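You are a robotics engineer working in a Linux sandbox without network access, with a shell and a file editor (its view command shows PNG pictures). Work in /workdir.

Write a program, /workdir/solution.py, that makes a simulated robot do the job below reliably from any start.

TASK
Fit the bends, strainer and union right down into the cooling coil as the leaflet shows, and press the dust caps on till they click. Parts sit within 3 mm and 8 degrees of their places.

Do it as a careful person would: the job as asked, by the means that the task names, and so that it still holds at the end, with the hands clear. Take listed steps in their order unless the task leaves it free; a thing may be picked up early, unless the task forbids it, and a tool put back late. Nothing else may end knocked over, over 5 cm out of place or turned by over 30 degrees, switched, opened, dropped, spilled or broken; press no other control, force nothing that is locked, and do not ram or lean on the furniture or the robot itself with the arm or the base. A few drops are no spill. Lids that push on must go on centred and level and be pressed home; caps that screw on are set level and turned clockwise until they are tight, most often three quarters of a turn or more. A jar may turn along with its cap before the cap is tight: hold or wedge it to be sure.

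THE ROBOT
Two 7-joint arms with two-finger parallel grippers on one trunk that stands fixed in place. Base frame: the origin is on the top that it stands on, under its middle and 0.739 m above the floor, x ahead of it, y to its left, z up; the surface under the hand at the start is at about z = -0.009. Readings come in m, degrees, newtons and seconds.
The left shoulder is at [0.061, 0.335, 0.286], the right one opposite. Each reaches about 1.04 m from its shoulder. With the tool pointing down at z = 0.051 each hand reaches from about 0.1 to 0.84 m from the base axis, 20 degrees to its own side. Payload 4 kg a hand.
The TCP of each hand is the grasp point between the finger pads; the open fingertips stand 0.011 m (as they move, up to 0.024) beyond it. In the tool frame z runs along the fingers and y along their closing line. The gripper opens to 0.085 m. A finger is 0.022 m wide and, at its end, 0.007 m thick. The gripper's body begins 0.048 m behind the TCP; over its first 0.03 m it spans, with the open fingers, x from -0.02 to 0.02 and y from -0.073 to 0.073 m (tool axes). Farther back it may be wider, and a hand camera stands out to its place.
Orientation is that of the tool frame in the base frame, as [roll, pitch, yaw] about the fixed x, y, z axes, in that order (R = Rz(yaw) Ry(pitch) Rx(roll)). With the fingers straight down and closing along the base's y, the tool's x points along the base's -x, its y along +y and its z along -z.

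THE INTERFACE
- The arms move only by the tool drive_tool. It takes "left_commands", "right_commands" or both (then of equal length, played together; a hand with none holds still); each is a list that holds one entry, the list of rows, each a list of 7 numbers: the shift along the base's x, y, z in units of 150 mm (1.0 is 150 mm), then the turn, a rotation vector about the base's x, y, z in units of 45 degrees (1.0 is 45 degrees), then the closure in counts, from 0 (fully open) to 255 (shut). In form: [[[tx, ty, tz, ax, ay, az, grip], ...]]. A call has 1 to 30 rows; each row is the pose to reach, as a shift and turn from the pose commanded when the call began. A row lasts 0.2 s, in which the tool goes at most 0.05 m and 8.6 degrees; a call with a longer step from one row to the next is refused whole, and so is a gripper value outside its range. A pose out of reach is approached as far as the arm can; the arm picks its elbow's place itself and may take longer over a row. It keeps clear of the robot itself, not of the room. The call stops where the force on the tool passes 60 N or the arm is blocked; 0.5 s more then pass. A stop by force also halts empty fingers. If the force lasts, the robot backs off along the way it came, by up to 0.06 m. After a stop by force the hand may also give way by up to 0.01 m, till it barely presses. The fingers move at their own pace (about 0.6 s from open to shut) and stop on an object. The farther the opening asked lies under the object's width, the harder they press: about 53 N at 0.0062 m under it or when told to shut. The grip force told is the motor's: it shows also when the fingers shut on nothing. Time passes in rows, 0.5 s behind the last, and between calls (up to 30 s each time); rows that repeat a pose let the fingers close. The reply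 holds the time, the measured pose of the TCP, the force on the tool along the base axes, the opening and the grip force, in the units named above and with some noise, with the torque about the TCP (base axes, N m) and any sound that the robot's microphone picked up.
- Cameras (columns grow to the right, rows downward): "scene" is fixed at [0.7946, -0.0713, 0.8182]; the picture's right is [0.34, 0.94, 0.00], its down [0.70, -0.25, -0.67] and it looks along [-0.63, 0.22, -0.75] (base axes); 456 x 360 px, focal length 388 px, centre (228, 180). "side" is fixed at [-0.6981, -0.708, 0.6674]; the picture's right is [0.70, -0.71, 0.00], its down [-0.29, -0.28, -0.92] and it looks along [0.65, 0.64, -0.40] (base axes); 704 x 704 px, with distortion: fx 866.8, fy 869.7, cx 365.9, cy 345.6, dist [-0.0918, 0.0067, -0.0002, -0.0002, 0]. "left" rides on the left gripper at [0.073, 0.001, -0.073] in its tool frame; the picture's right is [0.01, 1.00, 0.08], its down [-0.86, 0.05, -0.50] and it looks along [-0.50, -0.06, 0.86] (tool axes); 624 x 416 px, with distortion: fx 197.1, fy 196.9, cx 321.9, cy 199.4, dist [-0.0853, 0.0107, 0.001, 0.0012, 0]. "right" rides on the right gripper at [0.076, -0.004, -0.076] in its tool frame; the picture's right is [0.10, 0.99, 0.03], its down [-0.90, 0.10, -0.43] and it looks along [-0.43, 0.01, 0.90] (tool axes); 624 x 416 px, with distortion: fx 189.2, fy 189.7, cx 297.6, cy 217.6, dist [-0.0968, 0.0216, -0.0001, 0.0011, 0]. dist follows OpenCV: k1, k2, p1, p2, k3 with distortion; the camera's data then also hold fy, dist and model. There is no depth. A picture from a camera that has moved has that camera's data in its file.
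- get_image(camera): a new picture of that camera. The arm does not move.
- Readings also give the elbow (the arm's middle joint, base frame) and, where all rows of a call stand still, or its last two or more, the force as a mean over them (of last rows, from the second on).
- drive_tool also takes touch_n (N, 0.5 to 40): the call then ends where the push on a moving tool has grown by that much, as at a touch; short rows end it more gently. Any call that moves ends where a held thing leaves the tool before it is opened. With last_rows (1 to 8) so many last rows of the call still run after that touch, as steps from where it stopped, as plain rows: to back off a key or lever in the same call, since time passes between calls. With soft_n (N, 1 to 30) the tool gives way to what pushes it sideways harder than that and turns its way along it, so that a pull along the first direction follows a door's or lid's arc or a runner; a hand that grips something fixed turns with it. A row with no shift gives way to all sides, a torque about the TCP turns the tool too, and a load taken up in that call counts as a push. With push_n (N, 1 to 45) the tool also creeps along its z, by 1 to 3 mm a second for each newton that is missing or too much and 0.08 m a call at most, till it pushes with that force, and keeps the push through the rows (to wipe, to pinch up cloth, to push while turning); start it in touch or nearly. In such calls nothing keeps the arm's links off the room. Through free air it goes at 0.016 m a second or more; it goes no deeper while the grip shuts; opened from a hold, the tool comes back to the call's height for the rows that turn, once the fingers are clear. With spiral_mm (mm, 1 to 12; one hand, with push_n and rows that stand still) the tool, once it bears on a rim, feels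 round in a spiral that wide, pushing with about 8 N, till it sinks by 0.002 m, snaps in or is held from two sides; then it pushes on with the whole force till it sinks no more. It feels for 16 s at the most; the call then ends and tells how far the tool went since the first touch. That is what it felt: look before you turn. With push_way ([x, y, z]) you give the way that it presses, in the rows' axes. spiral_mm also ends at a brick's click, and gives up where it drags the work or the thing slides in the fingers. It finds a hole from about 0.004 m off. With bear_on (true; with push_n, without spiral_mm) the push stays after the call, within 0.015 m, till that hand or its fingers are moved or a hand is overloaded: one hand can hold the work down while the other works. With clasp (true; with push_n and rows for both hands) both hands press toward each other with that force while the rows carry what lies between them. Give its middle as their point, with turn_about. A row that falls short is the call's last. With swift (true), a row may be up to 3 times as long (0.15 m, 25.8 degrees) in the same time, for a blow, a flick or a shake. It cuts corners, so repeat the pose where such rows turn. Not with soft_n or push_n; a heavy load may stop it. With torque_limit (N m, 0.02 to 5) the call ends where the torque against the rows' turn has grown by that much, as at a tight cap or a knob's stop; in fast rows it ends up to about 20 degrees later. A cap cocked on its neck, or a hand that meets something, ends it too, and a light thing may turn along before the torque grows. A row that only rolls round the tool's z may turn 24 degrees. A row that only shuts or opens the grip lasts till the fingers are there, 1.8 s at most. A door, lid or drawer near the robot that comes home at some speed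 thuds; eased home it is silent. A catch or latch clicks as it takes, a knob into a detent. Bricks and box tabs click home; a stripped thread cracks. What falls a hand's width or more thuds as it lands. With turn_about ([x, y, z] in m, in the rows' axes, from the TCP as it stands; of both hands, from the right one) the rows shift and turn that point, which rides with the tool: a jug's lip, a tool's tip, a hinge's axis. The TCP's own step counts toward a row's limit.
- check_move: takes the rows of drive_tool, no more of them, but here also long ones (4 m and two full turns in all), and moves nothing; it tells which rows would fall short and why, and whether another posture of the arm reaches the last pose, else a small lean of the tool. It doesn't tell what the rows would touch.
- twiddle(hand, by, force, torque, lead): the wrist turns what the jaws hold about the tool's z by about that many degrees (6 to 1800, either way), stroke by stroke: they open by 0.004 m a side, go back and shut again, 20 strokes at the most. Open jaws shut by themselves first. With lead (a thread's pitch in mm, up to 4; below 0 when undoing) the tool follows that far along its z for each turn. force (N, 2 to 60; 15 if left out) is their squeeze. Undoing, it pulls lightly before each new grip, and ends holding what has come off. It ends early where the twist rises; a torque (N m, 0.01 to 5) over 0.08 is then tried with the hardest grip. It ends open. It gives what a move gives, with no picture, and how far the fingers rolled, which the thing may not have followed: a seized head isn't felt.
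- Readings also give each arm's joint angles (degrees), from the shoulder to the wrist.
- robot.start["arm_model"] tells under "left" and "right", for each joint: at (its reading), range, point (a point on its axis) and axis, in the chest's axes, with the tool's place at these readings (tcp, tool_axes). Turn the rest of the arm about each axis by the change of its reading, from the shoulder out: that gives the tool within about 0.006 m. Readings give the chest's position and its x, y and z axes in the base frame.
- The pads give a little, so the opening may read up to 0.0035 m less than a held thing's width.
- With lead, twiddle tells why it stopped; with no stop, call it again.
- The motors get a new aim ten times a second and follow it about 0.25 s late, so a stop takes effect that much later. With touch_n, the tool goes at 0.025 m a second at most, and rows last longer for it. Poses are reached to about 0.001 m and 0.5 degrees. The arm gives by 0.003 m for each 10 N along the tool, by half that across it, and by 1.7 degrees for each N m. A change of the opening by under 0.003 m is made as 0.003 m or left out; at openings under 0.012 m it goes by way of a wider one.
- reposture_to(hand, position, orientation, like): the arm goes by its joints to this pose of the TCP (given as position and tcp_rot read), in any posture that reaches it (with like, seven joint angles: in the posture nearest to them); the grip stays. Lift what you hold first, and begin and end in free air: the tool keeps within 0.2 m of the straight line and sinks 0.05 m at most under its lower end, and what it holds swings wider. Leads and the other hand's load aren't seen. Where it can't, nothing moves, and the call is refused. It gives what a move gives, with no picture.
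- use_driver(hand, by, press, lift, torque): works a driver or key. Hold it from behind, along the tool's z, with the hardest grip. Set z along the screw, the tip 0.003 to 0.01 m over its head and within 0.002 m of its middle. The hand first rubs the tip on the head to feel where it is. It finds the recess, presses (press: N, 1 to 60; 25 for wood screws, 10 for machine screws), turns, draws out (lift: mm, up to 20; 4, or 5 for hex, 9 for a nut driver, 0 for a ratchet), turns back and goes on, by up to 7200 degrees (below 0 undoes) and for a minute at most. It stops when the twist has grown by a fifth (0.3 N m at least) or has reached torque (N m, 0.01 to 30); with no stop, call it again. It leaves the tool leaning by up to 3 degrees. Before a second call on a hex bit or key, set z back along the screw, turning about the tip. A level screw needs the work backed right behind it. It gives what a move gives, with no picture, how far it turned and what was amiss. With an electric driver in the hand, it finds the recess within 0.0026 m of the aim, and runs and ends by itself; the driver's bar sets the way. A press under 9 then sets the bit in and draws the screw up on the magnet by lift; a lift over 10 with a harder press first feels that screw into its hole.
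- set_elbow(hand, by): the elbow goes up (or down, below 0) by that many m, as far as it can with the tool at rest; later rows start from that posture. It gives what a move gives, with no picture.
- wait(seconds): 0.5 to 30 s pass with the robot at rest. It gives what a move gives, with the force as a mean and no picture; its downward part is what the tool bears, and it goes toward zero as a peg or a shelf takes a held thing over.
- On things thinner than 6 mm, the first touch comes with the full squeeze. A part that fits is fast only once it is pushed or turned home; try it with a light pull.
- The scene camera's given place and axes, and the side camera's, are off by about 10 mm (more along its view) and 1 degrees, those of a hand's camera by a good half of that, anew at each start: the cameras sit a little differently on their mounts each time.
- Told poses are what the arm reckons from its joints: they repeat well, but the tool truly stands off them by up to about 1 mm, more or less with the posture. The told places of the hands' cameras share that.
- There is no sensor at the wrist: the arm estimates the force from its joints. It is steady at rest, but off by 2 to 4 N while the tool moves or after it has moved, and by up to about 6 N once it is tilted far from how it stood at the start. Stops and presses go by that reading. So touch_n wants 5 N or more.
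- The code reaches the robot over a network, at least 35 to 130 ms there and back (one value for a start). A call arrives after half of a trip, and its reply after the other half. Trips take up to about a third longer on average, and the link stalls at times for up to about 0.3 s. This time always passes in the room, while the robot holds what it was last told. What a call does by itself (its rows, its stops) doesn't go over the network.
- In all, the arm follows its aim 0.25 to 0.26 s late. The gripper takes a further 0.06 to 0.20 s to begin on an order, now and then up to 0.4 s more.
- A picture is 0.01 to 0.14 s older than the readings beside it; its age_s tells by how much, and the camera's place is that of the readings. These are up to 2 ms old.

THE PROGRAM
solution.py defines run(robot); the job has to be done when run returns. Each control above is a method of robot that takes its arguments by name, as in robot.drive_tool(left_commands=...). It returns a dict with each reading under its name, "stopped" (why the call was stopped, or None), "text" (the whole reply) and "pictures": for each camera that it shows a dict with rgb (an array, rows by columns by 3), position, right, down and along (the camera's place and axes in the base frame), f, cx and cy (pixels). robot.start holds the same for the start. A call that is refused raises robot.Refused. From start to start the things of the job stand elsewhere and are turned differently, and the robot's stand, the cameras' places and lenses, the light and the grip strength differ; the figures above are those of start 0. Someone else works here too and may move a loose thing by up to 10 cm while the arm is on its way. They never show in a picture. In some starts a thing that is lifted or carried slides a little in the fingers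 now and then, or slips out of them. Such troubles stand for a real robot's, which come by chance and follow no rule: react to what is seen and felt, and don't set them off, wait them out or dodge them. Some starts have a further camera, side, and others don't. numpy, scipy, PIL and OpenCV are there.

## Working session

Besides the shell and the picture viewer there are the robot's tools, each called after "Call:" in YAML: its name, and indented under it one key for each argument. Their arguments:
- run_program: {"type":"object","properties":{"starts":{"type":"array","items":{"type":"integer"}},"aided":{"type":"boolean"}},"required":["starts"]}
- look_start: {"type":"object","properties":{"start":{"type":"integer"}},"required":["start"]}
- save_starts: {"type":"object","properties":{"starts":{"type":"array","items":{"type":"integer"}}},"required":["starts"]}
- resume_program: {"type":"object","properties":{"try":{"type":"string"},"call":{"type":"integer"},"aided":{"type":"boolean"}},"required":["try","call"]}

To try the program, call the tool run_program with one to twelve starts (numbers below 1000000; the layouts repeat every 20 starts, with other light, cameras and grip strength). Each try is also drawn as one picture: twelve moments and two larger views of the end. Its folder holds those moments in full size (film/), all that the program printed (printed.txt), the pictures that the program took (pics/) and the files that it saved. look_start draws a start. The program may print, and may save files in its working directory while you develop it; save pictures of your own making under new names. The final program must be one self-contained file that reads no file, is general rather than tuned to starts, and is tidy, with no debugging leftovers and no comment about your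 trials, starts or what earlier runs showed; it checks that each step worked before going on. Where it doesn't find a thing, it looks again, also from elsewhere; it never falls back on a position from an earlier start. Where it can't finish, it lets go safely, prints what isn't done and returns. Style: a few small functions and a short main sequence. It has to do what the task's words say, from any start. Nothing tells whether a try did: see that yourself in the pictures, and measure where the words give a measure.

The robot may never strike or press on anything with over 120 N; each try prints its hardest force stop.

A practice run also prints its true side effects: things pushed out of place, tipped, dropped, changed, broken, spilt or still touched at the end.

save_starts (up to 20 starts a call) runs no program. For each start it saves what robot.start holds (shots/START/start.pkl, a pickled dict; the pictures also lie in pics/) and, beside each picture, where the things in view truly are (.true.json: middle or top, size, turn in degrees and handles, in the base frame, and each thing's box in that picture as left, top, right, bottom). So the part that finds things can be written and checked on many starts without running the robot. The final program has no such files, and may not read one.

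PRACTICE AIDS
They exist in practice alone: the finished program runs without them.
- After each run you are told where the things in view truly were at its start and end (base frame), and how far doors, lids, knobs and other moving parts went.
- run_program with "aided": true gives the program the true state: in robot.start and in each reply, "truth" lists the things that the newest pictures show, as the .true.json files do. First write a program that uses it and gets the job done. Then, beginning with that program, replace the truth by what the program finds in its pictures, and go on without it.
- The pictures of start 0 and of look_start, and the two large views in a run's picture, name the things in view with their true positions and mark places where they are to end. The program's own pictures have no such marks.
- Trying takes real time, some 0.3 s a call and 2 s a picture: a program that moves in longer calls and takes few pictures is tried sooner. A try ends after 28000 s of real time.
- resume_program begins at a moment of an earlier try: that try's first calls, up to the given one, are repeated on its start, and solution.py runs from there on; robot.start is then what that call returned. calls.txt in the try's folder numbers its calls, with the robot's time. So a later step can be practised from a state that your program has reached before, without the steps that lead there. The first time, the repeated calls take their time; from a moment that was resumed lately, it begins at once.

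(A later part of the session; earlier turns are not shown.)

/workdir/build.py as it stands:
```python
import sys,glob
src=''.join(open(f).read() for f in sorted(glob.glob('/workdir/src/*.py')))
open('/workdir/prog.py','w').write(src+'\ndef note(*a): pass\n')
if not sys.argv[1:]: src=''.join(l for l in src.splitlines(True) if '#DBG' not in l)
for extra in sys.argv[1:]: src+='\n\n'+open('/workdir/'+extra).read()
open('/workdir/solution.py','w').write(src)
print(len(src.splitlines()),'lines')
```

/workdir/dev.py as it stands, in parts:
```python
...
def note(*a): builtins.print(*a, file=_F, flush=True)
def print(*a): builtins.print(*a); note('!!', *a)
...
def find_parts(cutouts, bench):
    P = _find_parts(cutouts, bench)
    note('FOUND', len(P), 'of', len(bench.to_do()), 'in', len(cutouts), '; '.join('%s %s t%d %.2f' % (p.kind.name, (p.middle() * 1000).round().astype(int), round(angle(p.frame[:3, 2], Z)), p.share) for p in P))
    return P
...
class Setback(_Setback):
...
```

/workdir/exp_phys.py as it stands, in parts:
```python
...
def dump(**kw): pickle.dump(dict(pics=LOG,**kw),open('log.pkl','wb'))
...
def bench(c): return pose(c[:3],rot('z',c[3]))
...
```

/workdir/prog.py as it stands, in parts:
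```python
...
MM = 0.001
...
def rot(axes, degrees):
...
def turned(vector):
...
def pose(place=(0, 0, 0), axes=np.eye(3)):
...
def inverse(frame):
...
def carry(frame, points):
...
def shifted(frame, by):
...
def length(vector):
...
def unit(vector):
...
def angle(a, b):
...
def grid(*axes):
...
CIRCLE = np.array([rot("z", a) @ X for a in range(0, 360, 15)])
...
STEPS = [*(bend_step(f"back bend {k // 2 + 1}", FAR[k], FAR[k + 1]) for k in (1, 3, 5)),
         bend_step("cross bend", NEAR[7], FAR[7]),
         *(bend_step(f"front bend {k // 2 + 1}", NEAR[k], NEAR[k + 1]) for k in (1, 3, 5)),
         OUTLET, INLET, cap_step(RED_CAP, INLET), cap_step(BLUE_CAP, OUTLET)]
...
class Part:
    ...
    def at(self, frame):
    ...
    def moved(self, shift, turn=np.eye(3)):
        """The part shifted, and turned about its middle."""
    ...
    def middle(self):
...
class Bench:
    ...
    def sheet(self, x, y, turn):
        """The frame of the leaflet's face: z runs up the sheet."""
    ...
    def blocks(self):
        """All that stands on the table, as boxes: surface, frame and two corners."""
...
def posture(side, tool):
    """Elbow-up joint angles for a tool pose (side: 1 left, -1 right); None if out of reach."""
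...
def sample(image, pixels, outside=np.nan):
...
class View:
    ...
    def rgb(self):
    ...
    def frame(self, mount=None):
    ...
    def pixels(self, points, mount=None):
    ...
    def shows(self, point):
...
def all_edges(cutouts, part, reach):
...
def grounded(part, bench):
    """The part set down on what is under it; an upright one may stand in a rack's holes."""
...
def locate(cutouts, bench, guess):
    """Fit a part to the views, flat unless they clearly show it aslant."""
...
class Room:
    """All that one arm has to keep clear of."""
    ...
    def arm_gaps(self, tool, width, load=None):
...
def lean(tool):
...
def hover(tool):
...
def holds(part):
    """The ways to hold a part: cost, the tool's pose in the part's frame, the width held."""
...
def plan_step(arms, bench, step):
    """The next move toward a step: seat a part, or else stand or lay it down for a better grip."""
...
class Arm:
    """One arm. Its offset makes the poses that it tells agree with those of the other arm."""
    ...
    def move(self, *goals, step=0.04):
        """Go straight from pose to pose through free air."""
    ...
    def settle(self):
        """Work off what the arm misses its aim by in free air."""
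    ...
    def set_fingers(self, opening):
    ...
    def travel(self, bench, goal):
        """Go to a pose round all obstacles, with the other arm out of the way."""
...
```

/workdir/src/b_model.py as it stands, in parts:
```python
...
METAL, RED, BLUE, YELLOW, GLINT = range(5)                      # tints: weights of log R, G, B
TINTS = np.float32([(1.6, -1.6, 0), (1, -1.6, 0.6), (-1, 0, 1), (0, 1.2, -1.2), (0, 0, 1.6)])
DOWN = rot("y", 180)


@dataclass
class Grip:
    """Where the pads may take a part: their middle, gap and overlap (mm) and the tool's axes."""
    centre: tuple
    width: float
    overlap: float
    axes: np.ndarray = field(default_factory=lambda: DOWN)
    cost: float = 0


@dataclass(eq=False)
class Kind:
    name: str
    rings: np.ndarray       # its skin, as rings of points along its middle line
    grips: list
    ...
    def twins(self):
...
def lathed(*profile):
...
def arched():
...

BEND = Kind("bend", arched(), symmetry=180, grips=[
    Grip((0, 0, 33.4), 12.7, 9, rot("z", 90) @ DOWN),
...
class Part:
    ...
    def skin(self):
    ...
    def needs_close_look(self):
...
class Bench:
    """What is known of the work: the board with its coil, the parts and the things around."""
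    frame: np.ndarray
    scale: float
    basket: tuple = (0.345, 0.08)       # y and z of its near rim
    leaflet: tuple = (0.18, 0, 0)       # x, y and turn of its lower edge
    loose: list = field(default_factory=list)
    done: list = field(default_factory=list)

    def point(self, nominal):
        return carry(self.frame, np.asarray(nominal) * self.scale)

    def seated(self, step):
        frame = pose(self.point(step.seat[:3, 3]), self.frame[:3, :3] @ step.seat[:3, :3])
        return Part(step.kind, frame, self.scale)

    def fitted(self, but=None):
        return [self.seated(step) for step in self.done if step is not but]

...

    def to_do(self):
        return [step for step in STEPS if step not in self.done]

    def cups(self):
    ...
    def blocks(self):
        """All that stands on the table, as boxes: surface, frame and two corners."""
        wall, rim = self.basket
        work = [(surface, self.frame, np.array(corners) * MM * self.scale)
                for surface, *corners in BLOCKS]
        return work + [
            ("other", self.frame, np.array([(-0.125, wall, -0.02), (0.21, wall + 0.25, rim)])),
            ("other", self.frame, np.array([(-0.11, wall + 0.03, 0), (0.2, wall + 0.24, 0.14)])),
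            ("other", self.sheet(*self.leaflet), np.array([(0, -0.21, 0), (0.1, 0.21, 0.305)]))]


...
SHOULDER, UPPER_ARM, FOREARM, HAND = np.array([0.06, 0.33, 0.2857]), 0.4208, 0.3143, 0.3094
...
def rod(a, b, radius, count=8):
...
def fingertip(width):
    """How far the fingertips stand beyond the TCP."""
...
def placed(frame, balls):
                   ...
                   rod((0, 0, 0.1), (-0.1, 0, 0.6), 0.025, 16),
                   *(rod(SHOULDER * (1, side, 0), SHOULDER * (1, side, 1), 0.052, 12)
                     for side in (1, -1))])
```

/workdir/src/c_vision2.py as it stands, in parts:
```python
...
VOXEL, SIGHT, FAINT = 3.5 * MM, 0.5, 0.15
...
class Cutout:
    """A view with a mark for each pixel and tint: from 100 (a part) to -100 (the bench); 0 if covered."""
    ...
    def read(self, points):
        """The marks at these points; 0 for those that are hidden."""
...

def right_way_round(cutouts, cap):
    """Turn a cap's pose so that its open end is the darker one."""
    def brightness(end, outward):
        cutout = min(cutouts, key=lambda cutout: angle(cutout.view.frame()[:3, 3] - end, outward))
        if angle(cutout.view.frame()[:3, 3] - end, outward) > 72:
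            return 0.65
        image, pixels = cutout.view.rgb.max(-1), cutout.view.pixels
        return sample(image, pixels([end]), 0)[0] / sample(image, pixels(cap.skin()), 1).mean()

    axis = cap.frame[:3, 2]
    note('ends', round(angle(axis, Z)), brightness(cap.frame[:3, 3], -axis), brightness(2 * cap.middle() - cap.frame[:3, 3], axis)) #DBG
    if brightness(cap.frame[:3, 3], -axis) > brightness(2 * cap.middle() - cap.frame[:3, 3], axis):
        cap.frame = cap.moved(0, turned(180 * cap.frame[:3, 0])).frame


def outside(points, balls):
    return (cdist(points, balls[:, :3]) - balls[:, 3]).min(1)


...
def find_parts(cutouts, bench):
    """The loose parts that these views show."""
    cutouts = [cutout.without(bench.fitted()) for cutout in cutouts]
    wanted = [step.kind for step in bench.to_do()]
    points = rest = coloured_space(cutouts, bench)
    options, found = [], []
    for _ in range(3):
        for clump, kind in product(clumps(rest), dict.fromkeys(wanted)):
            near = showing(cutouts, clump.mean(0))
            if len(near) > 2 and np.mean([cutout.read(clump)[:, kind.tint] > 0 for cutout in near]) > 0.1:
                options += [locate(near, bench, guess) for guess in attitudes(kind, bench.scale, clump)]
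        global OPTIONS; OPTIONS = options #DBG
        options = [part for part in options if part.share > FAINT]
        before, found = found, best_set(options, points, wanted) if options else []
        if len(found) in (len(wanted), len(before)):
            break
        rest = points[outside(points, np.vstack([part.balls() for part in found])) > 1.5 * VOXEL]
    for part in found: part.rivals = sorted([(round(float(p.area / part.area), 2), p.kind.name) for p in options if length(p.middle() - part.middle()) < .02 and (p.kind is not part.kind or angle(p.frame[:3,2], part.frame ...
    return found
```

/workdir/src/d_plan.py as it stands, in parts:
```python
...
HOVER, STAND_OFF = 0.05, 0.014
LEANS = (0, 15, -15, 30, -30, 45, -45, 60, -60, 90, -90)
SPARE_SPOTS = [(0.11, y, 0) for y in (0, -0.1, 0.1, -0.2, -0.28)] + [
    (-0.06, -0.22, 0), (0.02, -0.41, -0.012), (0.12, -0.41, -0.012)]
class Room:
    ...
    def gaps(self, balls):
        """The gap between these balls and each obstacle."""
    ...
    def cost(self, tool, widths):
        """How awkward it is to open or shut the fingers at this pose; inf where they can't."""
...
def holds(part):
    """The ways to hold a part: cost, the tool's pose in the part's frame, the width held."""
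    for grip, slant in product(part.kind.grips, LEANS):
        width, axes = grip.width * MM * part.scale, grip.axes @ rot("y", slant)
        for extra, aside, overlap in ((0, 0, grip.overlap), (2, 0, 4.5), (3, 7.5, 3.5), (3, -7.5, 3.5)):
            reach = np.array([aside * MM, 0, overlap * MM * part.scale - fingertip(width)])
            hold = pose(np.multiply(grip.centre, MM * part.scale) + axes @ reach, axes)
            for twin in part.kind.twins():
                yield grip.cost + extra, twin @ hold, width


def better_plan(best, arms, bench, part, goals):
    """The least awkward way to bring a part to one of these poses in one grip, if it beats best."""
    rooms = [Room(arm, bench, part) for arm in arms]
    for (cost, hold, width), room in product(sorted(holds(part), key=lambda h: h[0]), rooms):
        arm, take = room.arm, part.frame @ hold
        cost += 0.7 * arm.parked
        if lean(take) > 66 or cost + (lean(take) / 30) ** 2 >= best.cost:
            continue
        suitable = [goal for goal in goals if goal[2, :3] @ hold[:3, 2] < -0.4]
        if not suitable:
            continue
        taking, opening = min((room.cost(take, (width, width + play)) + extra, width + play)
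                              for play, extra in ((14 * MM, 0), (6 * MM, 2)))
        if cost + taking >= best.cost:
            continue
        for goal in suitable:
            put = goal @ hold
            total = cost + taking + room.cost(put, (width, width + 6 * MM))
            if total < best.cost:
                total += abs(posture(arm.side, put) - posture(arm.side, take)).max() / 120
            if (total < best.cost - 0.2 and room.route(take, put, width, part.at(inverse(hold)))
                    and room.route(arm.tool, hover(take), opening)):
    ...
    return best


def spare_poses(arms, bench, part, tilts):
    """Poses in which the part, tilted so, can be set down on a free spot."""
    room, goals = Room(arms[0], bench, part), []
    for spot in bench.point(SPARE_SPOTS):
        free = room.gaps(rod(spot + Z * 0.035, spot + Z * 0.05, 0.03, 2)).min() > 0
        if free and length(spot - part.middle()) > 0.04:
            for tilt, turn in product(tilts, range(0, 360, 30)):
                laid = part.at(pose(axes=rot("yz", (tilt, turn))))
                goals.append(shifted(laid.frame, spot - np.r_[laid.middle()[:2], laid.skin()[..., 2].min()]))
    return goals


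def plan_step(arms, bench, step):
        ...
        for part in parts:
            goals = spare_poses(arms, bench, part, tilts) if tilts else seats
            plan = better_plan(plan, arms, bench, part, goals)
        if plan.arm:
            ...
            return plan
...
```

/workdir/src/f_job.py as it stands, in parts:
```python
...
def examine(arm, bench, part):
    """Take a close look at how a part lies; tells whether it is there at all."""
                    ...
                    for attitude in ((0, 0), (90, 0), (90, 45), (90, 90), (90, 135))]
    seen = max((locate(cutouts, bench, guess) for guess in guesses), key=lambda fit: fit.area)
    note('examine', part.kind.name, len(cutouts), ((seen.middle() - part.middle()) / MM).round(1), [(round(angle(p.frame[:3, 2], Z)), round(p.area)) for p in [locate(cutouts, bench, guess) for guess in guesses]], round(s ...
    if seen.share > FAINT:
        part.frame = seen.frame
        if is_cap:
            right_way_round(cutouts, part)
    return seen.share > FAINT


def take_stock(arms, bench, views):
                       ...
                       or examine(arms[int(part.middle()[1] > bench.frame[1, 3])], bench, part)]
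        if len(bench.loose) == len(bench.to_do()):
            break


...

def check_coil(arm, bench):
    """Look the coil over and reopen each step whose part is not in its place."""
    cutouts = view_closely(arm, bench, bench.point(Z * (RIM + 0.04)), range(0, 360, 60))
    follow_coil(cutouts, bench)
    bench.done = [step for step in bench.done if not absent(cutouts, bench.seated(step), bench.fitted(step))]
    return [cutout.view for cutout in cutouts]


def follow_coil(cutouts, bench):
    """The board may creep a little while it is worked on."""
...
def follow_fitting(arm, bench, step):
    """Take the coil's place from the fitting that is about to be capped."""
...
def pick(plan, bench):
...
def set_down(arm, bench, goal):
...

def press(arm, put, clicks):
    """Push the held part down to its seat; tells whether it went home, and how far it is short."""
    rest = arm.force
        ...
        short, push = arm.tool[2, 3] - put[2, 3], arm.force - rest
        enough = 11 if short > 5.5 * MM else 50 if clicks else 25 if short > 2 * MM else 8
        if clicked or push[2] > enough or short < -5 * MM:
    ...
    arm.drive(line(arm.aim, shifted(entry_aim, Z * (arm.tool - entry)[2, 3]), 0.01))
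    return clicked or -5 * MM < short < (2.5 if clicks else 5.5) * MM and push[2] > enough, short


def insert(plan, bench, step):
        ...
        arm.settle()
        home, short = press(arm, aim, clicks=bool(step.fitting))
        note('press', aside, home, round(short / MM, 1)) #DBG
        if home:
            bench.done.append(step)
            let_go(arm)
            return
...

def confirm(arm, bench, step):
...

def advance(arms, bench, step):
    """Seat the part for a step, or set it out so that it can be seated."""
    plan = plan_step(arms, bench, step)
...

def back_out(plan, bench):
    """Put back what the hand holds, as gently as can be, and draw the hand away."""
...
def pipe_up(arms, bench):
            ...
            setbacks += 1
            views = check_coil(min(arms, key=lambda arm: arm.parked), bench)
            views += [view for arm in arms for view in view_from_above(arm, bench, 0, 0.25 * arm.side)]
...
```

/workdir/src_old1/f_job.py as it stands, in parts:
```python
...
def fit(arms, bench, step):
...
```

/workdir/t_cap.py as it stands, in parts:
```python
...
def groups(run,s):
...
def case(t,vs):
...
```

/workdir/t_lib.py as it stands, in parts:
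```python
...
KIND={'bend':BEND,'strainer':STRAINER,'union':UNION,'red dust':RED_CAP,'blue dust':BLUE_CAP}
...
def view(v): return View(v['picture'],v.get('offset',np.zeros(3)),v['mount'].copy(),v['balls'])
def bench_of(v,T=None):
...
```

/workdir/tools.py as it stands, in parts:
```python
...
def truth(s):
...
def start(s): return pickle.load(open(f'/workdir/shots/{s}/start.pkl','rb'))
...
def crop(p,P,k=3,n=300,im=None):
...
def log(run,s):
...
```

```bash
cd /workdir && grep -E '#22[79] ' runs/013_start14/out.txt | sed 's/.* q //'; cat > t_cap2.py <<'E'
from t_cap import *
def contrast(C,cap):
    out=[]
    for z,o in ((0,-1),(cap.kind.height,1)):
        end=carry(cap.frame,Z*z*cap.scale); R=cap.kind.rings[0,0,0]*cap.scale; r=[]
        for c in C:
            if angle(c.view.frame()[:3,3]-end,o*cap.frame[:3,2])<68:
                im=c.view.rgb.max(-1); f=lambda k:sample(im,c.view.pixels(end+k*R*CIRCLE@cap.frame[:3,:3].T),1)
                r.append(round(float(np.percentile(f(.3),20)/np.median(f(.77))),2))
        out.append(r)
    return out
for r,s in ((12,2),(13,3),(13,5),(13,6),(13,10)):
    G=groups(r,s)
    for t,vs in [g for g in G if 'red' in g[0]['name']][::2]+[g for g in G if 'blue' in g[0]['name']][:1]:
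        b,p,C=case(t,vs); fits=[locate(C,b,p.moved(0,rot('yz',a))) for a in ((0,0),(90,0),(90,45),(90,90),(90,135))]
        def rms(f):
            E=all_edges(C,f,2); o=E[:,0]-np.average(E[:,0],weights=E[:,1]); return np.average(abs(o),weights=E[:,1])
        up=fits[0]; ly=max(fits[1:],key=lambda f:f.area)
        print(s,p.kind.name,len(C),t['tilt'],'area %.0f %.0f rms %.2f %.2f'%(up.area,ly.area,rms(up),rms(ly)),contrast(C,ly if t['tilt']>45 else up))
E
python3 t_cap2.py
```

```text
[ 73  43  -5  94 -17  15  31] 
[ 73  48  -6  91 -17  13  31] 
2 red cap 3 0 area 228 208 rms 0.40 0.54 [[], [1.07, 1.13, 1.08]]
2 blue cap 3 0 area 421 356 rms 0.37 0.72 [[], [1.09, 1.05, 1.06]]
3 red cap 4 0 area 234 218 rms 0.69 0.60 [[], [1.11, 1.13, 1.08, 1.05]]
3 red cap 4 0 area 191 176 rms 0.69 0.62 [[], [1.08, 1.19, 1.04, 1.06]]
3 blue cap 4 0 area 303 277 rms 0.74 0.72 [[], [1.09, 1.01, 1.01, 1.01]]
5 red cap 3 0 area 235 226 rms 0.60 0.56 [[], [1.13, 1.1, 1.07]]
5 red cap 3 0 area 236 227 rms 0.61 0.54 [[], [1.1, 1.08, 1.11]]
5 red cap 3 0 area 240 229 rms 0.61 0.54 [[], [1.13, 1.1, 1.08]]
5 red cap 4 89 area 190 240 rms 1.02 0.45 [[0.46, 0.79], [1.08, 0.94]]
5 red cap 4 89 area 198 243 rms 0.91 0.42 [[0.46], [1.04]]
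5 red cap 4 90 area 204 246 rms 0.89 0.36 [[0.91, 1.04], [1.07, 1.05]]
5 red cap 4 90 area 207 240 rms 0.91 0.41 [[0.88, 1.01], [0.96, 1.08]]
5 red cap 4 90 area 205 239 rms 0.89 0.43 [[0.91, 0.99], [1.04, 1.09]]
5 blue cap 4 0 area 392 345 rms 0.64 0.72 [[], [1.03, 1.03, 1.03, 1.08]]
6 red cap 3 90 area 167 216 rms 0.93 0.52 [[0.87], [0.91, 0.46]]
6 red cap 4 90 area 178 234 rms 1.05 0.47 [[0.94, 1.04], []]
6 blue cap 3 0 area 358 348 rms 0.66 0.78 [[], [1.09, 1.07, 1.04]]
10 red cap 3 90 area 177 239 rms 0.55 0.65 [[0.57, 0.88], [0.88]]
10 red cap 4 90 area 209 259 rms 0.97 0.41 [[0.47], [1.02, 1.06]]
10 red cap 4 90 area 171 268 rms 1.30 0.65 [[1.0], [0.74]]
10 red cap 4 90 area 178 271 rms 1.27 0.59 [[0.91], [0.7]]
10 red cap 4 90 area 182 273 rms 1.21 0.52 [[0.93], [0.7]]
10 red cap 4 90 area 158 266 rms 1.22 0.54 [[], [0.8]]
10 red cap 4 90 area 148 276 rms 1.27 0.51 [[1.02, 0.9], [0.37, 0.85]]
10 blue cap 4 0 area 337 293 rms 0.51 0.89 [[], [1.02, 1.01, 1.0, 1.0]]
```

```bash
cd /workdir && cat > t_cap3.py <<'E'
from t_cap import *
ims=[]
for r,s,k in ((13,5,10),(13,5,6),(13,6,0),(13,6,2),(13,3,0),(13,5,-1)):
    G=groups(r,s); t,vs=[g for g in G if ('red' if k>=0 else 'blue') in g[0]['name']][k]
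    ims+=([crop(v['picture'],t['centre'],4,130) for v in vs]+[np.zeros((130,130,3),np.uint8)])[:4]
sheet(ims,8,'v/a.png')
E
python3 t_cap3.py
```

```text
(no output)
```

View /workdir/v/a.png

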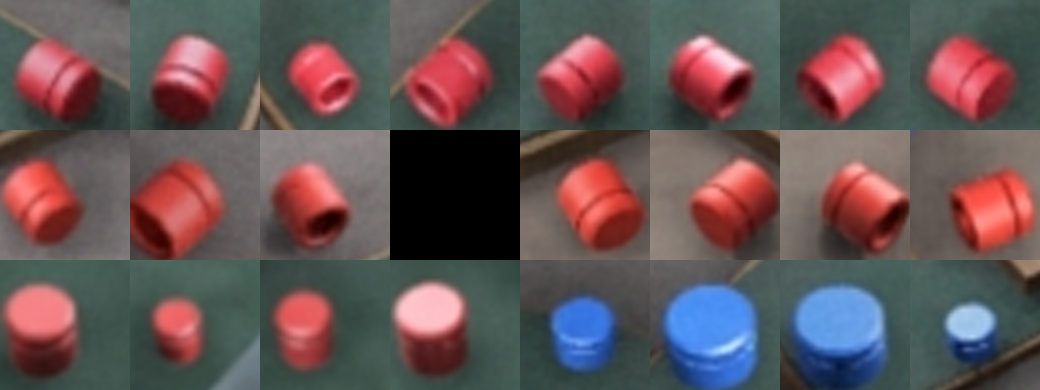

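```bash
cd /workdir && python3 - <<'E'
import re
f='src/c_vision2.py'; s=open(f).read()
a=s.index('def right_way_round'); b=s.index('def outside')
s=s[:a]+'''def groove_lead(view, cap):
    """How much clearer a lying cap's groove is near its supposed top than near its mouth."""
    rings = carry(cap.frame, (cap.kind.rings[0] + grid([0], [0], np.arange(2, 14.1, 0.5) * MM).reshape(-1, 1, 3))
                  * cap.scale)
    outward = unit(rings[0] - rings[0].mean(0))
    facing = np.argsort(outward @ (view.frame()[:3, 3] - cap.middle()))[-6:]
    shades = np.log(sample(view.rgb.mean(-1), view.pixels(rings[:, facing]), 0) + 8).mean(1)
    dips = (shades[:-6] + shades[6:]) / 2 - shades[3:-3]
    return dips[-6:].max() - dips[:6].max()


def top_unevenness(view, cap):
    top = cap.middle() + (Z * cap.kind.height / 2 + np.multiply.outer((0.2, 0.5, 0.7), cap.kind.rings[0])) * cap.scale
    return np.log(sample(view.rgb.max(-1), view.pixels(top), 0) + 8).std()


def right_way_round(views, cap):
    """A cap's outline does not tell its mouth from its top; its groove or its hollow does."""
    upward = cap.frame[2, 2]
    note('ends', round(upward, 2), np.round([groove_lead(view, cap) for view in views], 2), np.round([top_unevenness(view, cap) for view in views], 3)) #DBG
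    if abs(upward) < 0.7:
        wrong = sum(groove_lead(view, cap) for view in views) < 0
    else:
        wrong = (np.median([top_unevenness(view, cap) for view in views]) > 0.1) == (upward > 0)
    return cap.moved(0, turned(180 * wrong * cap.frame[:3, 0]))


'''+s[b:]
open(f,'w').write(s)
E
python3 build.py dev.py; cat > t_cap2.py <<'E'
from t_cap import *
for r,s in ((12,2),(13,3),(13,5),(13,6),(13,10)):
    G=groups(r,s); U=[]
    for t,vs in [g for g in G if 'red' in g[0]['name']]+[g for g in G if 'blue' in g[0]['name']][:2]:
        b,p,C=case(t,vs); fits=[locate(C,b,p.moved(0,rot('yz',a))) for a in (((90,0),(90,45),(90,90),(90,135)) if t['tilt']>45 else ((0,0),))]
        p=max(fits,key=lambda f:f.area)
        if t['tilt']>45: print(s,np.round([groove_lead(c.view,p)*100 for c in C]).astype(int),end='; ')
        else: U.append(np.median([top_unevenness(c.view,p) for c in C]))
    print('\n',s,'upright',np.round(U,3))
E
python3 t_cap2.py
```

```text
1465 lines

 2 upright [0.037 0.019]

 3 upright [0.034 0.036 0.033 0.007 0.006]
5 [12  7  7  9]; 5 [-1 -5 -2 -5]; 5 [ 6  6 14  6]; 5 [0 5 4 4]; 5 [-13 -13   2   0]; 5 [-17 -10   0   1]; 5 [-18 -11   3   2]; 5 [-13 -11   2   2]; 5 [-14 -11   1   1]; 
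 5 upright [0.036 0.036 0.038 0.02  0.039 0.026 0.018 0.02 ]
6 [ -7 -13  -3]; 6 [ 2 14  5]; 6 [-11 -11 -13 -18]; 
 6 upright [0.024 0.021]
10 [ 9 14  3]; 10 [ 8  8 15]; 10 [9 7 5 7]; 10 [  0  -8 -10]; 10 [-19 -23   0 -32]; 10 [-8 -7 -2]; 10 [-19 -18  -2 -31]; 10 [-9 -7  0]; 10 [-18 -17   0 -31]; 10 [-26  -1 -17 -18]; 10 [-15 -10 -11  -5]; 10 [ -7 -13 -15 -16]; 10 [-17 -15 -19 -22]; 10 [-19 -23 -21 -24]; 
 10 upright [0.004 0.003]
```

```bash
cd /workdir && sed -i 's/for view in views\]) > 0.1) ==/for view in views]) > 0.07) ==/' src/c_vision2.py && cat t_plan.py | cut -c1-260; ls shots | tr '\n' ' '; cat > t_cache.py <<'E'
from t_lib import *
for a in sys.argv[1:]:
    r,s=map(int,a.split('/')); D=log(r,s); V=[v for v in D['views'] if v['who'].startswith(('view_half','calibrate','get_to_know.calibrate','get_to_know.view_from'))]
    b=bench_of(V[-1],D['truth']); b.loose=find_parts([Cutout(view(v),b) for v in V],b)
    pickle.dump(dict(bench=dict(frame=b.frame,scale=b.scale,basket=b.basket,leaflet=b.leaflet,done=[],loose=[(p.kind.name,p.frame) for p in b.loose])),open(f'v/bench{s}.pkl','wb'))
E
python3 build.py dev.py; export OMP_NUM_THREADS=1; python3 t_cache.py 9/1 9/3 9/6 9/12 & python3 t_cache.py 9/16 9/17 9/19; wait
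```

```text
from tools import *
import prog,time,sys
from prog import *
KIND={'bend':BEND,'strainer':STRAINER,'union':UNION,'red dust':RED_CAP,'blue dust':BLUE_CAP}
class R: pass
def world(s):
    T=truth(s); r=R(); r.start=start(s); g=lambda n:[t for t in T if n in t['name']]
    c=g('small cool')[0]; k=g('job board')[0]['size'][0]/.68
    b=Bench(pose([*c['centre'][:2],c['foot_top_z'][0]],rot('z',c['yaw']+90)),k)
    t=g('basket')[0]; l=carry(inverse(b.frame),t['centre']); b.basket=(l[1]-t['size'][1]/2,t['foot_top_z'][1]-b.frame[2,3])
    t=g('leaflet')[0]; l=carry(inverse(b.frame),t['centre']); b.leaflet=(l[0]-.0965,l[1],t['yaw']-c['yaw'])
    for n,kind in KIND.items():
        for t in g(n):
            A=rot('z',t['yaw']+90)@rot('y',90 if t['tilt']>60 else 0)
            p=Part(kind,pose(np.array(t['centre'])-A[:,2]*kind.height*k/2,A),k); p.t=t
            lo=p.skin()[...,2].min()-b.frame[2,3]; p.frame[2,3]+=min([0,-.012*k,.014*k],key=lambda z:abs(z-lo))-lo
            if 8<t['tilt']<60: continue
            b.loose.append(p)
    arms=Arm(r,'right'),Arm(r,'left'); arms[0].other,arms[1].other=arms[::-1]
    for a in arms:
        a.tool=pose((0.36,0.5*a.side,0.45),rot('z',-60*a.side)@DOWN); a.joints=posture(a.side,a.tool); a.parked=True
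    return arms,b
if __name__=='__main__':
  for s in map(int,sys.argv[1:]) if sys.argv[1:] else range(20):
    arms,b=world(s); out=[]; t0=time.time()
    for step in STEPS:
        for _ in range(3):
            try: p,final=plan_step(arms,b,step)
            except Setback as e: out.append('\n   FAIL %s %s'%(e,[(q.t['centre'],q.t['yaw'],q.t['tilt']) for q in b.loose if q.kind is step.kind])); break
            out.append('%s%s%.0f/%.0f,%.0f'%(p.arm.name[0],'' if final else '*',p.cost,angle((p.part.frame@p.hold)[:3,2],-Z),angle((p.goal@p.hold)[:3,2],-Z)))
            p.arm.parked=False; p.arm.other.parked=True
            b.loose.remove(p.part)
            if final: b.done.append(step); break
            q=p.part.at(p.goal); q.t=p.part.t; b.loose.append(q)
    print(s,'%.0fs'%(time.time()-t0),' '.join(out),flush=True)
0 1 10 1001 106 11 12 13 14 15 16 17 18 19 2 20 21 26 3 30 36 4 41 5 5016 6 7 8 9 99990 1465 lines
```

```bash
cd /workdir && cat > t_plan.py <<'E'
from t_lib import *
class R: pass
def world(s):
    T=truth(s); r=R(); r.start=start(s); g=lambda n:[t for t in T if n in t['name']]
    if glob.glob(f'v/bench{s}.pkl'): b=bench_of(pickle.load(open(f'v/bench{s}.pkl','rb')))
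    else:
        c=g('small cool')[0]; k=g('job board')[0]['size'][0]/.68
        b=bench_of(dict(bench=dict(frame=pose([*c['centre'][:2],c['foot_top_z'][0]],rot('z',c['yaw']+90)),scale=k,basket=0,leaflet=0,loose=[],done=[])),T)
        for n,kind in KIND.items():
            for t in g(n):
                A=rot('z',t['yaw']+90)@rot('y',90 if t['tilt']>60 else 0)
                b.loose.append(grounded(Part(kind,pose(np.array(t['centre'])-A[:,2]*kind.height*k/2,A),k),b))
    arms=Arm(r,'right'),Arm(r,'left'); arms[0].other,arms[1].other=arms[::-1]
    for a in arms: a.tool=a.rest; a.joints=posture(a.side,a.tool); a.parked=True
    return arms,b
def do(arms,b,step):
    out=[]
    for _ in range(4):
        try: p=plan_step(arms,b,step)
        except Setback as e: return out+['FAIL%s'%[((q.middle()*1e3).round().tolist(),round(angle(q.frame[:3,2],Z))) for q in b.loose if q.kind is step.kind]]
        out.append('%s%s%.0f/%.0f,%.0f'%(p.arm.name[0],'' if p.seats else '*',p.cost,lean(p.part.frame@p.hold),lean(p.goal@p.hold)))
        p.arm.parked=False; p.arm.other.parked=True; b.loose.remove(p.part)
        if p.seats: b.done.append(step); return out
        b.loose.append(p.part.at(p.goal))
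    return out+['FAILLOOP']
def why(arms,b,part):
    from collections import Counter
    names=[s for s,_,_ in b.blocks()]; names[-4:]='label','basket','shirt','leaflet'; names+=['STAND','other','cups']+['part']*20
    for a in arms:
        room=Room(a,b,part); best=[]
        for c,h,w in holds(part):
            t=part.frame@h
            if lean(t)>66: continue
            G=[room.arm_gaps(x,ww) for x,ww in ((t,w),(t,w+.006),(hover(t),w+.006))]
            if min(map(len,G))>1: g=np.min(G,0); best.append((round(float(g.min())*1e3,1),names[g.argmin()],round(lean(t)),round(w*1e3),c))
        print('  ',a.name,sorted(best)[::-1][:5])
if __name__=='__main__':
  for s in map(int,sys.argv[1:]) if sys.argv[1:] else range(20):
    arms,b=world(s); out=[]; t0=time.time()
    for step in STEPS:
        o=do(arms,b,step); out+=[x for x in o if 'FAIL' in x or '*' in x or not x.endswith('/0,0')]
        if 'FAIL' in o[-1]: why(arms,b,[q for q in b.loose if q.kind is step.kind][0])
    print(s,'%.0fs'%(time.time()-t0),' '.join(out),flush=True)
E
export OMP_NUM_THREADS=1; python3 t_plan.py 0 1 2 3 4 5 6 7 8 9 > /tmp/p1 & python3 t_plan.py 10 11 12 13 14 15 16 17 18 19 > /tmp/p2; wait; cat /tmp/p1 /tmp/p2
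```

```text
0 9s r*25/60,60
   right [(2.7, 'board', 0, 42, 11), (2.7, 'board', 0, 42, 11), (2.7, 'board', 0, 42, 11), (2.7, 'board', 0, 42, 11), (2.7, 'board', 0, 42, 9)]
   left [(2.7, 'board', 0, 42, 11), (2.7, 'board', 0, 42, 11), (2.7, 'board', 0, 42, 11), (2.7, 'board', 0, 42, 11), (2.7, 'board', 0, 42, 9)]
1 18s r*13/0,0 r*22/45,45 r*19/15,15 r*14/0,0 r*14/0,0 r*14/0,0 FAILLOOP r2/15,15
2 9s 
3 10s r6/12,30
4 12s r6/30,30 r2/15,15
5 8s 
   right [(2.7, 'table', 0, 42, 11), (2.7, 'table', 0, 42, 11), (2.7, 'table', 0, 42, 11), (2.7, 'table', 0, 42, 11), (2.7, 'table', 0, 42, 9)]
   left [(1.9, 'table', 15, 37, 13), (1.9, 'table', 15, 37, 13), (1.4, 'table', 30, 37, 13), (0.1, 'part', 30, 37, 13), (-1.0, 'table', 15, 37, 12)]
6 15s r*15/0,0 r*12/0,0 r*12/0,0 r*12/0,0 FAILLOOP l15/30,60
7 7s 
8 7s 
9 8s r3/15,15
10 8s l14/30,60
11 9s r2/15,15 r2/15,15 l14/15,15 l2/15,15
12 8s l3/9,15
13 8s 
14 12s r4/15,15 r11/30,30 r2/15,15
15 8s 
   right [(0.6, 'wood', 19, 40, 13), (0.5, 'board', 5, 40, 13), (0.1, 'board', 11, 40, 13), (0.1, 'board', 11, 40, 13), (-0.1, 'wood', 5, 40, 13)]
   left [(-22.9, 'STAND', 49, 44, 9), (-22.9, 'STAND', 49, 44, 9), (-25.2, 'STAND', 49, 44, 11), (-25.2, 'STAND', 49, 44, 11), (-26.0, 'steel', 19, 40, 13)]
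16 9s r3/15,15 FAIL[([205.0, 205.0, 11.0], 88)]
   right [(-32.0, 'other', 0, 41, 9), (-34.2, 'other', 0, 41, 11), (-36.1, 'STAND', 15, 37, 13), (-38.3, 'other', 0, 41, 6), (-38.4, 'other', 0, 37, 13)]
   left [(-32.0, 'shirt', 45, 37, 13), (-32.1, 'basket', 45, 37, 12), (-32.1, 'basket', 45, 37, 10), (-32.4, 'shirt', 45, 37, 13), (-32.5, 'shirt', 45, 37, 12)]
   right [(-15.5, 'STAND', 15, 15, 3), (-15.5, 'STAND', 15, 15, 3), (-20.7, 'label', 47, 15, 2), (-20.7, 'STAND', 47, 15, 3), (-20.9, 'board', 60, 15, 0)]
   left [(-3.7, 'table', 30, 15, 3), (-7.0, 'wood', 30, 15, 0), (-7.5, 'wood', 30, 15, 2), (-8.2, 'steel', 30, 15, 3), (-8.4, 'board', 45, 15, 3)]
17 9s r3/15,15 FAIL[([140.0, 371.0, 2.0], 90)] FAIL[([107.0, -37.0, 4.0], 90)]
18 8s r2/15,15
19 9s l3/15,15 l11/36,60
```

```bash
cd /workdir && python3 - <<'E'
from t_plan import *
ims=[]
for s,xy in ((17,(.14,.37)),(16,(.205,.205)),(1,(.368,.33)),(19,(.147,.353))):
    arms,b=world(s); p=min(b.loose,key=lambda p:length(p.middle()[:2]-xy)); print(s,p.frame[:3,:3].T.round(2).tolist(),carry(inverse(b.frame),p.middle()).round(3),np.round(b.basket,3))
    V=[v for v in log(9,s)['views'] if v['who'].startswith('view_half') and view(v).shows(p.middle())]
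    v=min(V,key=lambda v:angle(view(v).frame()[:3,3]-p.middle(),Z)); G=grid(p.middle()[0]-np.arange(-.11,.11,.0007),p.middle()[1]-np.arange(-.11,.11,.0007),[p.middle()[2]])[:,:,0]
    ims.append(np.dstack([sample(v['picture']['rgb'][...,k],view(v).pixels(G),0) for k in range(3)]).astype(np.uint8))
sheet(ims,4,'v/a.png')
E
```

```text
17 [[-0.0, -0.0, -1.0], [-0.13, -0.99, 0.0], [-0.99, 0.13, 0.0]] [-0.134  0.271 -0.005] [0.378 0.077]
16 [[0.36, -0.25, -0.9], [0.78, -0.45, 0.43], [-0.51, -0.86, 0.04]] [-0.124  0.17   0.002] [0.371 0.073]
1 [[-0.0, 0.0, 1.0], [-0.12, 0.99, -0.0], [-0.99, -0.12, -0.0]] [ 0.076  0.343 -0.005] [0.365 0.077]
19 [[-0.28, 0.96, 0.05], [-0.88, -0.23, -0.41], [-0.38, -0.16, 0.91]] [-0.125  0.222  0.014] [0.36  0.076]
```

View /workdir/v/a.png

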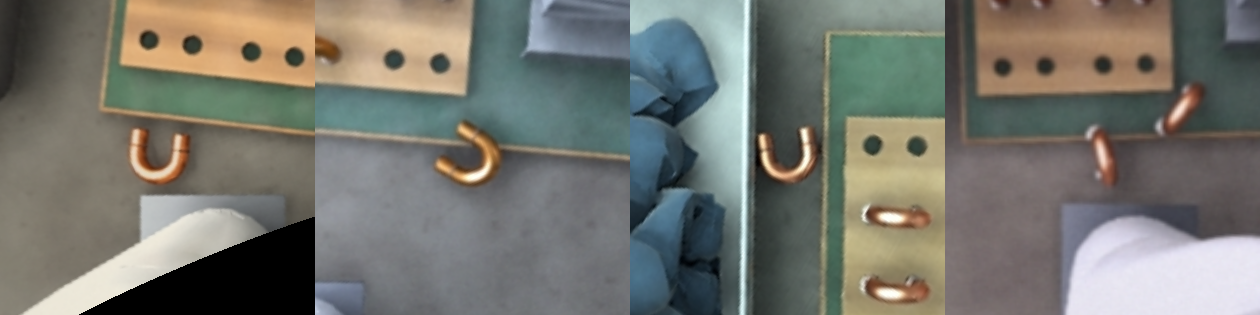

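```bash
cd /workdir && cp -r src src_old2 && sed -i 's/bench\.done/bench.placed/g; s/self\.done/self.placed/g; s/b\.done/b.placed/g' src/*.py dev.py t_plan.py && sed -i 's/\bplaced(/balls_at(/g' src/*.py && python3 - <<'E'
import ed
s=ed.sub
s('src/b_model.py','''DOWN = rot("y", 180)
''','''DOWN = rot("y", 180)
LEANS = sorted(range(-135, 136, 15), key=abs)
''')
s('src/b_model.py','''    """Where the pads may take a part: their middle, gap and overlap (mm) and the tool's axes."""''',
'''    """Where the pads may take a part: their middle, gap and overlap (mm), the tool's axes, and
    how far they may lean and shift from there."""''')
s('src/b_model.py','''    cost: float = 0


@dataclass(eq=False)
class Kind''','''    cost: float = 0
    leans: list = field(default_factory=lambda: LEANS)
    play: float = 7.5


@dataclass(eq=False)
class Kind''')
a=open('src/b_model.py').read(); i=a.index('BEND = Kind'); j=a.index('@dataclass(eq=False)\nclass Step')
a=a[:i]+'''def end_to_end(height):
    return Grip((0, 0, height / 2), height, 4.5, rot("x", 90) @ DOWN, 10, [0, 180])


BEND = Kind("bend", arched(), symmetry=180, grips=[
    Grip((0, 0, 33.4), 12.7, 9, rot("z", 90) @ DOWN),
    Grip((0, 0, 17), 44.4, 6, cost=6), Grip((0, 0, 19.5), 44.4, 6, cost=8),
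    *(Grip((0, 8 * side, 19.9), 39.8, 4.5, rot("zy", (90 * roll, 90)), 10)
      for side, roll in product((1, -1), repeat=2)),
    *(Grip((0, 15.9, 7), 12.7, 4.5, rot("z", turn) @ DOWN, 9, LEANS[9:], 0)
      for turn in np.add.outer((0, 180), (0, 20, -20)).flat)])
STRAINER = Kind("strainer", lathed((0, 10), (3, 12.4), (15, 12.4), (20, 19), (31, 19), (42, 19),
                                   (48, 9.5), (60, 9.5)),
                [Grip((0, 0, 36), 19, 7), Grip((0, 0, 23), 19, 7, cost=6), end_to_end(60)])
UNION = Kind("union", lathed((0, 10), (3, 12.4), (15, 12.4), (23, 12.4), (23.1, 22.5), (30, 22.5),
                             (38, 22.5), (38.1, 16), (47, 16), (51, 10)),
             [Grip((0, 0, 32), 20.5, 6), Grip((0, 0, 9), 12.4, 6, DOWN, 8, LEANS[11:], 0),
              end_to_end(51)], 64)
RED_CAP = Kind("red cap", lathed((0, 16.3), (7, 16.3), (14.5, 16.3), (16, 14)),
               [Grip((0, 0, 9), 16.3, 6), end_to_end(16)], -4, RED)
BLUE_CAP = Kind("blue cap", lathed((0, 22.8), (7, 22.8), (14.5, 22.8), (16, 20.5)),
                [Grip((0, 0, 9), 22.8, 6), end_to_end(16)], -145, BLUE)


'''+a[j:]
open('src/b_model.py','w').write(a)
s('src/b_model.py','''    done: list = field(default_factory=list)
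''','''    placed: list = field(default_factory=list)      # the steps whose part is in its place
    clicked: list = field(default_factory=list)     # the steps whose cap is pressed home
''')
s('src/b_model.py','''    def to_do(self):
        return [step for step in STEPS if step not in self.placed]
''','''    def wanted(self):
        return [step.kind for step in STEPS if step not in self.placed]

    def to_do(self):
        return [step for step in STEPS if step not in (self.clicked if step.fitting else self.placed)]
''')
s('src/b_model.py','''        return work + [
''','''        plates = [("other", pose(SHOULDER * (1, side, 0)), np.array([(-0.05, -0.05, -0.02), (0.05, 0.05, 0)]))
                  for side in (1, -1)]
        return work + plates + [
''')
s('src/b_model.py','SHOULDER * (1, side, 1), 0.052, 12)','SHOULDER * (1, side, 1), 0.055, 12)')
s('src/c_vision2.py','wanted = [step.kind for step in bench.to_do()]','wanted = bench.wanted()')
s('dev.py','len(bench.to_do())','len(bench.wanted())')
s('src/d_plan.py','LEANS = (0, 15, -15, 30, -30, 45, -45, 60, -60, 90, -90)\n','')
s('src/d_plan.py','''    for grip, slant in product(part.kind.grips, LEANS):
        width, axes = grip.width * MM * part.scale, grip.axes @ rot("y", slant)
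        for extra, aside, overlap in ((0, 0, grip.overlap), (2, 0, 4.5), (3, 7.5, 3.5), (3, -7.5, 3.5)):
            reach = np.array([aside * MM, 0, overlap * MM * part.scale - fingertip(width)])
            hold = pose(np.multiply(grip.centre, MM * part.scale) + axes @ reach, axes)
            for twin in part.kind.twins():
                yield grip.cost + extra, twin @ hold, width
''','''    ways, twins = [], part.kind.twins()
    for grip in part.kind.grips:
        depths = (0, 0, grip.overlap), (2, 0, 4.5), (3, grip.play, 3.5), (3, -grip.play, 3.5)
        for slant, (extra, aside, overlap) in product(grip.leans, depths):
            width, axes = grip.width * MM * part.scale, grip.axes @ rot("y", slant)
            reach = np.array([aside * MM, 0, overlap * MM * part.scale - fingertip(width)])
            hold = pose(np.multiply(grip.centre, MM * part.scale) + axes @ reach, axes)
            ways += [(grip.cost + extra, twin @ hold, width) for twin in twins]
    return sorted(ways, key=lambda way: way[0])
''')
s('src/d_plan.py','product(sorted(holds(part), key=lambda h: h[0]), rooms)','product(holds(part), rooms)')
s('src/d_plan.py','''    """Poses in which the part, tilted so, can be set down on a free spot."""
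    room, goals = Room(arms[0], bench, part), []
    for spot in bench.point(SPARE_SPOTS):
        free = room.gaps(rod(spot + Z * 0.035, spot + Z * 0.05, 0.03, 2)).min() > 0
        if free and length(spot - part.middle()) > 0.04:
            for tilt, turn in product(tilts, range(0, 360, 30)):
                laid = part.at(pose(axes=rot("yz", (tilt, turn))))
                goals.append(shifted(laid.frame, spot - np.r_[laid.middle()[:2], laid.skin()[..., 2].min()]))
    return goals
''','''    """Poses on a free spot in which the part, tilted so, can then be taken from its top."""
    rooms, goals = [Room(arm, bench, part) for arm in arms], []
    for spot in bench.point(SPARE_SPOTS):
        free = rooms[0].gaps(rod(spot + Z * 0.035, spot + Z * 0.05, 0.03, 2)).min() > 0
        if free and length(spot - part.middle()) > 0.04:
            for tilt, turn in product(tilts, range(0, 360, 30)):
                laid = part.at(pose(axes=rot("yz", (tilt, turn))))
                goals.append(shifted(laid.frame, spot - np.r_[laid.middle()[:2], laid.skin()[..., 2].min()]))
    aslant = [(hold, width) for _, hold, width in holds(part) if 44 < lean(hold) < 46]
    return [goal for goal in goals if goal[2, 2] > 0.5 or any(
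        room.cost(goal @ hold, (width, width + 0.02)) < np.inf
        for (hold, width), room in product(aslant, rooms) if goal[2, :3] @ hold[:3, 2] < -0.7)]
''')
s('src/d_plan.py','''            goals = spare_poses(arms, bench, part, tilts) if tilts else seats
''','''            goals = spare_poses(arms, bench, part, tilts) if tilts else seats
''')
# job
s('src/f_job.py','''    seen = max((locate(cutouts, bench, guess) for guess in guesses), key=lambda fit: fit.area)
    note('examine', part.kind.name, len(cutouts), ((seen.middle() - part.middle()) / MM).round(1), [(round(angle(p.frame[:3, 2], Z)), round(p.area)) for p in [locate(cutouts, bench, guess) for guess in guesses]], round(seen.share, 2)) #DBG
    if seen.share > FAINT:
        part.frame = seen.frame
        if is_cap:
            right_way_round(cutouts, part)
''','''    fits = [locate(cutouts, bench, guess) for guess in guesses]
    seen = max(fits, key=lambda fit: fit.area * (1.08 if abs(fit.frame[2, 2]) > 0.999 else 1))
    note('examine', part.kind.name, len(cutouts), ((seen.middle() - part.middle()) / MM).round(1), [(round(angle(p.frame[:3, 2], Z)), round(p.area)) for p in fits], round(seen.share, 2)) #DBG
    if seen.share > FAINT:
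        part.frame = (right_way_round([cutout.view for cutout in cutouts], seen) if is_cap else seen).frame
''')
s('src/f_job.py','if len(bench.loose) == len(bench.to_do()):','if len(bench.loose) == len(bench.wanted()):')
s('src/f_job.py','''    return [cutout.view for cutout in cutouts]


def follow_coil''','''    bench.clicked = [step for step in bench.clicked if step in bench.placed]
    return [cutout.view for cutout in cutouts]


def follow_coil''')
s('src/f_job.py','''def press(arm, put, clicks):
    """Push the held part down to its seat; tells whether it went home, and how far it is short."""''',
'''def press(arm, put, least, most):
    """Push down to a seat till it clicks or bears the least force (the most, where it sticks a
    little short). Tells whether it clicked, and how far it is short."""''')
s('src/f_job.py','else 50 if clicks else 25 if short > 2 * MM else 8','else most if short > 2 * MM else least')
s('src/f_job.py','''    return clicked or -5 * MM < short < (2.5 if clicks else 5.5) * MM and push[2] > enough, short''','''    return clicked, short''')
s('src/f_job.py','''        home, short = press(arm, aim, clicks=bool(step.fitting))
        note('press', aside, home, round(short / MM, 1)) #DBG
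        if home:
            bench.placed.append(step)
''','''        clicked, short = press(arm, aim, *((5, 8) if step.fitting else (8, 25)))
        note('press', aside, clicked, round(short / MM, 1)) #DBG
        if clicked or -5 * MM < short < 5.5 * MM:
            bench.placed.append(step)
            bench.clicked += [step] * clicked
''')
a=open('src/f_job.py').read(); i=a.index('def advance'); j=a.index('def back_out')
a=a[:i]+'''def press_cap(arms, bench, step):
    """Press on a cap's top with the shut fingers till it clicks."""
    top = carry(bench.seated(step).frame, Z * step.kind.height * bench.scale)
    tools = [pose(top + Z * fingertip(0), rot("z", heading) @ DOWN) for heading in range(0, 360, 30)]
    room, tool = min(product([Room(arm, bench) for arm in arms], tools), key=lambda way: (
        way[0].cost(shifted(way[1], Z * 0.015), (0, 0)) + 5 * way[0].arm.parked))
    arm = room.arm
    arm.set_fingers(0)
    arm.travel(bench, shifted(tool, Z * 0.02))
    arm.settle()
    clicked, short = press(arm, tool, 50, 50)
    note('press top', clicked, round(short / MM, 1)) #DBG
    arm.move(hover(tool), step=0.01)
    if not (clicked or abs(short) < 2.5 * MM):
        raise Setback(f"the {step.name} does not click")
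    bench.clicked.append(step)


def bring(arms, bench, step):
    """Put the part for a step in its place, or set it out so that this can be done."""
    plan = plan_step(arms, bench, step)
    if plan.part.needs_close_look():
        if step.fitting and plan.seats:
            follow_fitting(plan.arm, bench, step.fitting)
        if not examine(plan.arm, bench, plan.part):
            raise Setback(f"the {step.kind.name} has been moved")
        plan = plan_step(arms, bench, step)
    try:
        pick(plan, bench)
        if plan.seats:
            insert(plan, bench, step)
        else:
            set_down(plan.arm, bench, plan.goal)
    except Setback:
        back_out(plan, bench)
        raise
    if plan.seats:
        confirm(plan.arm, bench, step)


'''+a[j:]
open('src/f_job.py','w').write(a)
s('src/f_job.py','''            advance(arms, bench, step)
''','''            (press_cap if step in bench.placed else bring)(arms, bench, step)
            if not bench.to_do():
                check_coil(arms, bench)
''')
s('src/f_job.py','views = check_coil(min(arms, key=lambda arm: arm.parked), bench)','views = check_coil(arms, bench)')
s('src/f_job.py','''def check_coil(arm, bench):
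    """Look the coil over and reopen each step whose part is not in its place."""
''','''def check_coil(arms, bench):
    """Look the coil over and reopen each step whose part is not in its place."""
    arm = min(arms, key=lambda arm: arm.parked)
''')
s('t_plan.py',"    arms=Arm(r,'right')","""    for p in b.loose:
        if p.kind.tint and (s not in (6,10) or p.kind is BLUE_CAP): p.frame=grounded(p.moved(0,p.frame[:3,:3].T),b).frame
    arms=Arm(r,'right')""")
s('t_plan.py',"names[-4:]='label','basket'","names[-6:]='label','plate','plate','basket'")
E
python3 build.py dev.py; export OMP_NUM_THREADS=1; python3 t_plan.py 0 1 2 3 4 5 6 7 8 9 > /tmp/p1 & python3 t_plan.py 10 11 12 13 14 15 16 17 18 19 > /tmp/p2; wait; cat /tmp/p1 /tmp/p2
```

```text
1508 lines
   right [(-0.4, 'STAND', 60, 42, 11), (-0.7, 'STAND', 60, 42, 9), (-1.0, 'STAND', 45, 42, 8), (-1.2, 'wood', 45, 42, 10), (-1.7, 'wood', 30, 42, 8)]
   left [(-4.1, 'STAND', 45, 42, 11), (-4.4, 'STAND', 45, 42, 9), (-4.9, 'wood', 45, 42, 10), (-5.9, 'wood', 45, 42, 8), (-7.2, 'wood', 45, 42, 8)]
0 11s FAIL[([137.0, 316.0, 21.0], 0)]
1 17s r*13/0,0 r*21/45,45 r3/15,15 r*20/15,15 r*22/45,45 r2/15,15
2 10s 
3 12s r8/12,30
4 10s r7/30,30 r2/15,15
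5 9s 
6 13s r*14/0,0 r*21/45,45 l15/30,60
7 9s 
8 12s 
9 10s r3/15,15
10 9s l14/30,60
11 12s r2/15,15 r2/15,15 l14/15,15 l2/15,15
12 10s l3/9,15
13 9s 
14 15s r4/15,15 r17/15,15 r2/15,15
15 9s 
   right [(3.0, 'board', 6, 13, 12), (3.0, 'board', 6, 13, 12), (3.0, 'board', 6, 13, 12), (3.0, 'board', 6, 13, 12), (2.0, 'wood', 14, 13, 12)]
   left [(-21.0, 'wood', 47, 13, 12), (-21.0, 'wood', 47, 13, 12), (-21.6, 'wood', 47, 13, 11), (-21.6, 'wood', 47, 13, 9), (-22.9, 'STAND', 49, 44, 9)]
16 12s r3/15,15 FAIL[([205.0, 205.0, 11.0], 88)]
17 13s r3/15,15 r*19/30,30 l*23/45,45 l12/30,30
18 9s r2/15,15
19 12s r4/15,15 l12/36,60
```

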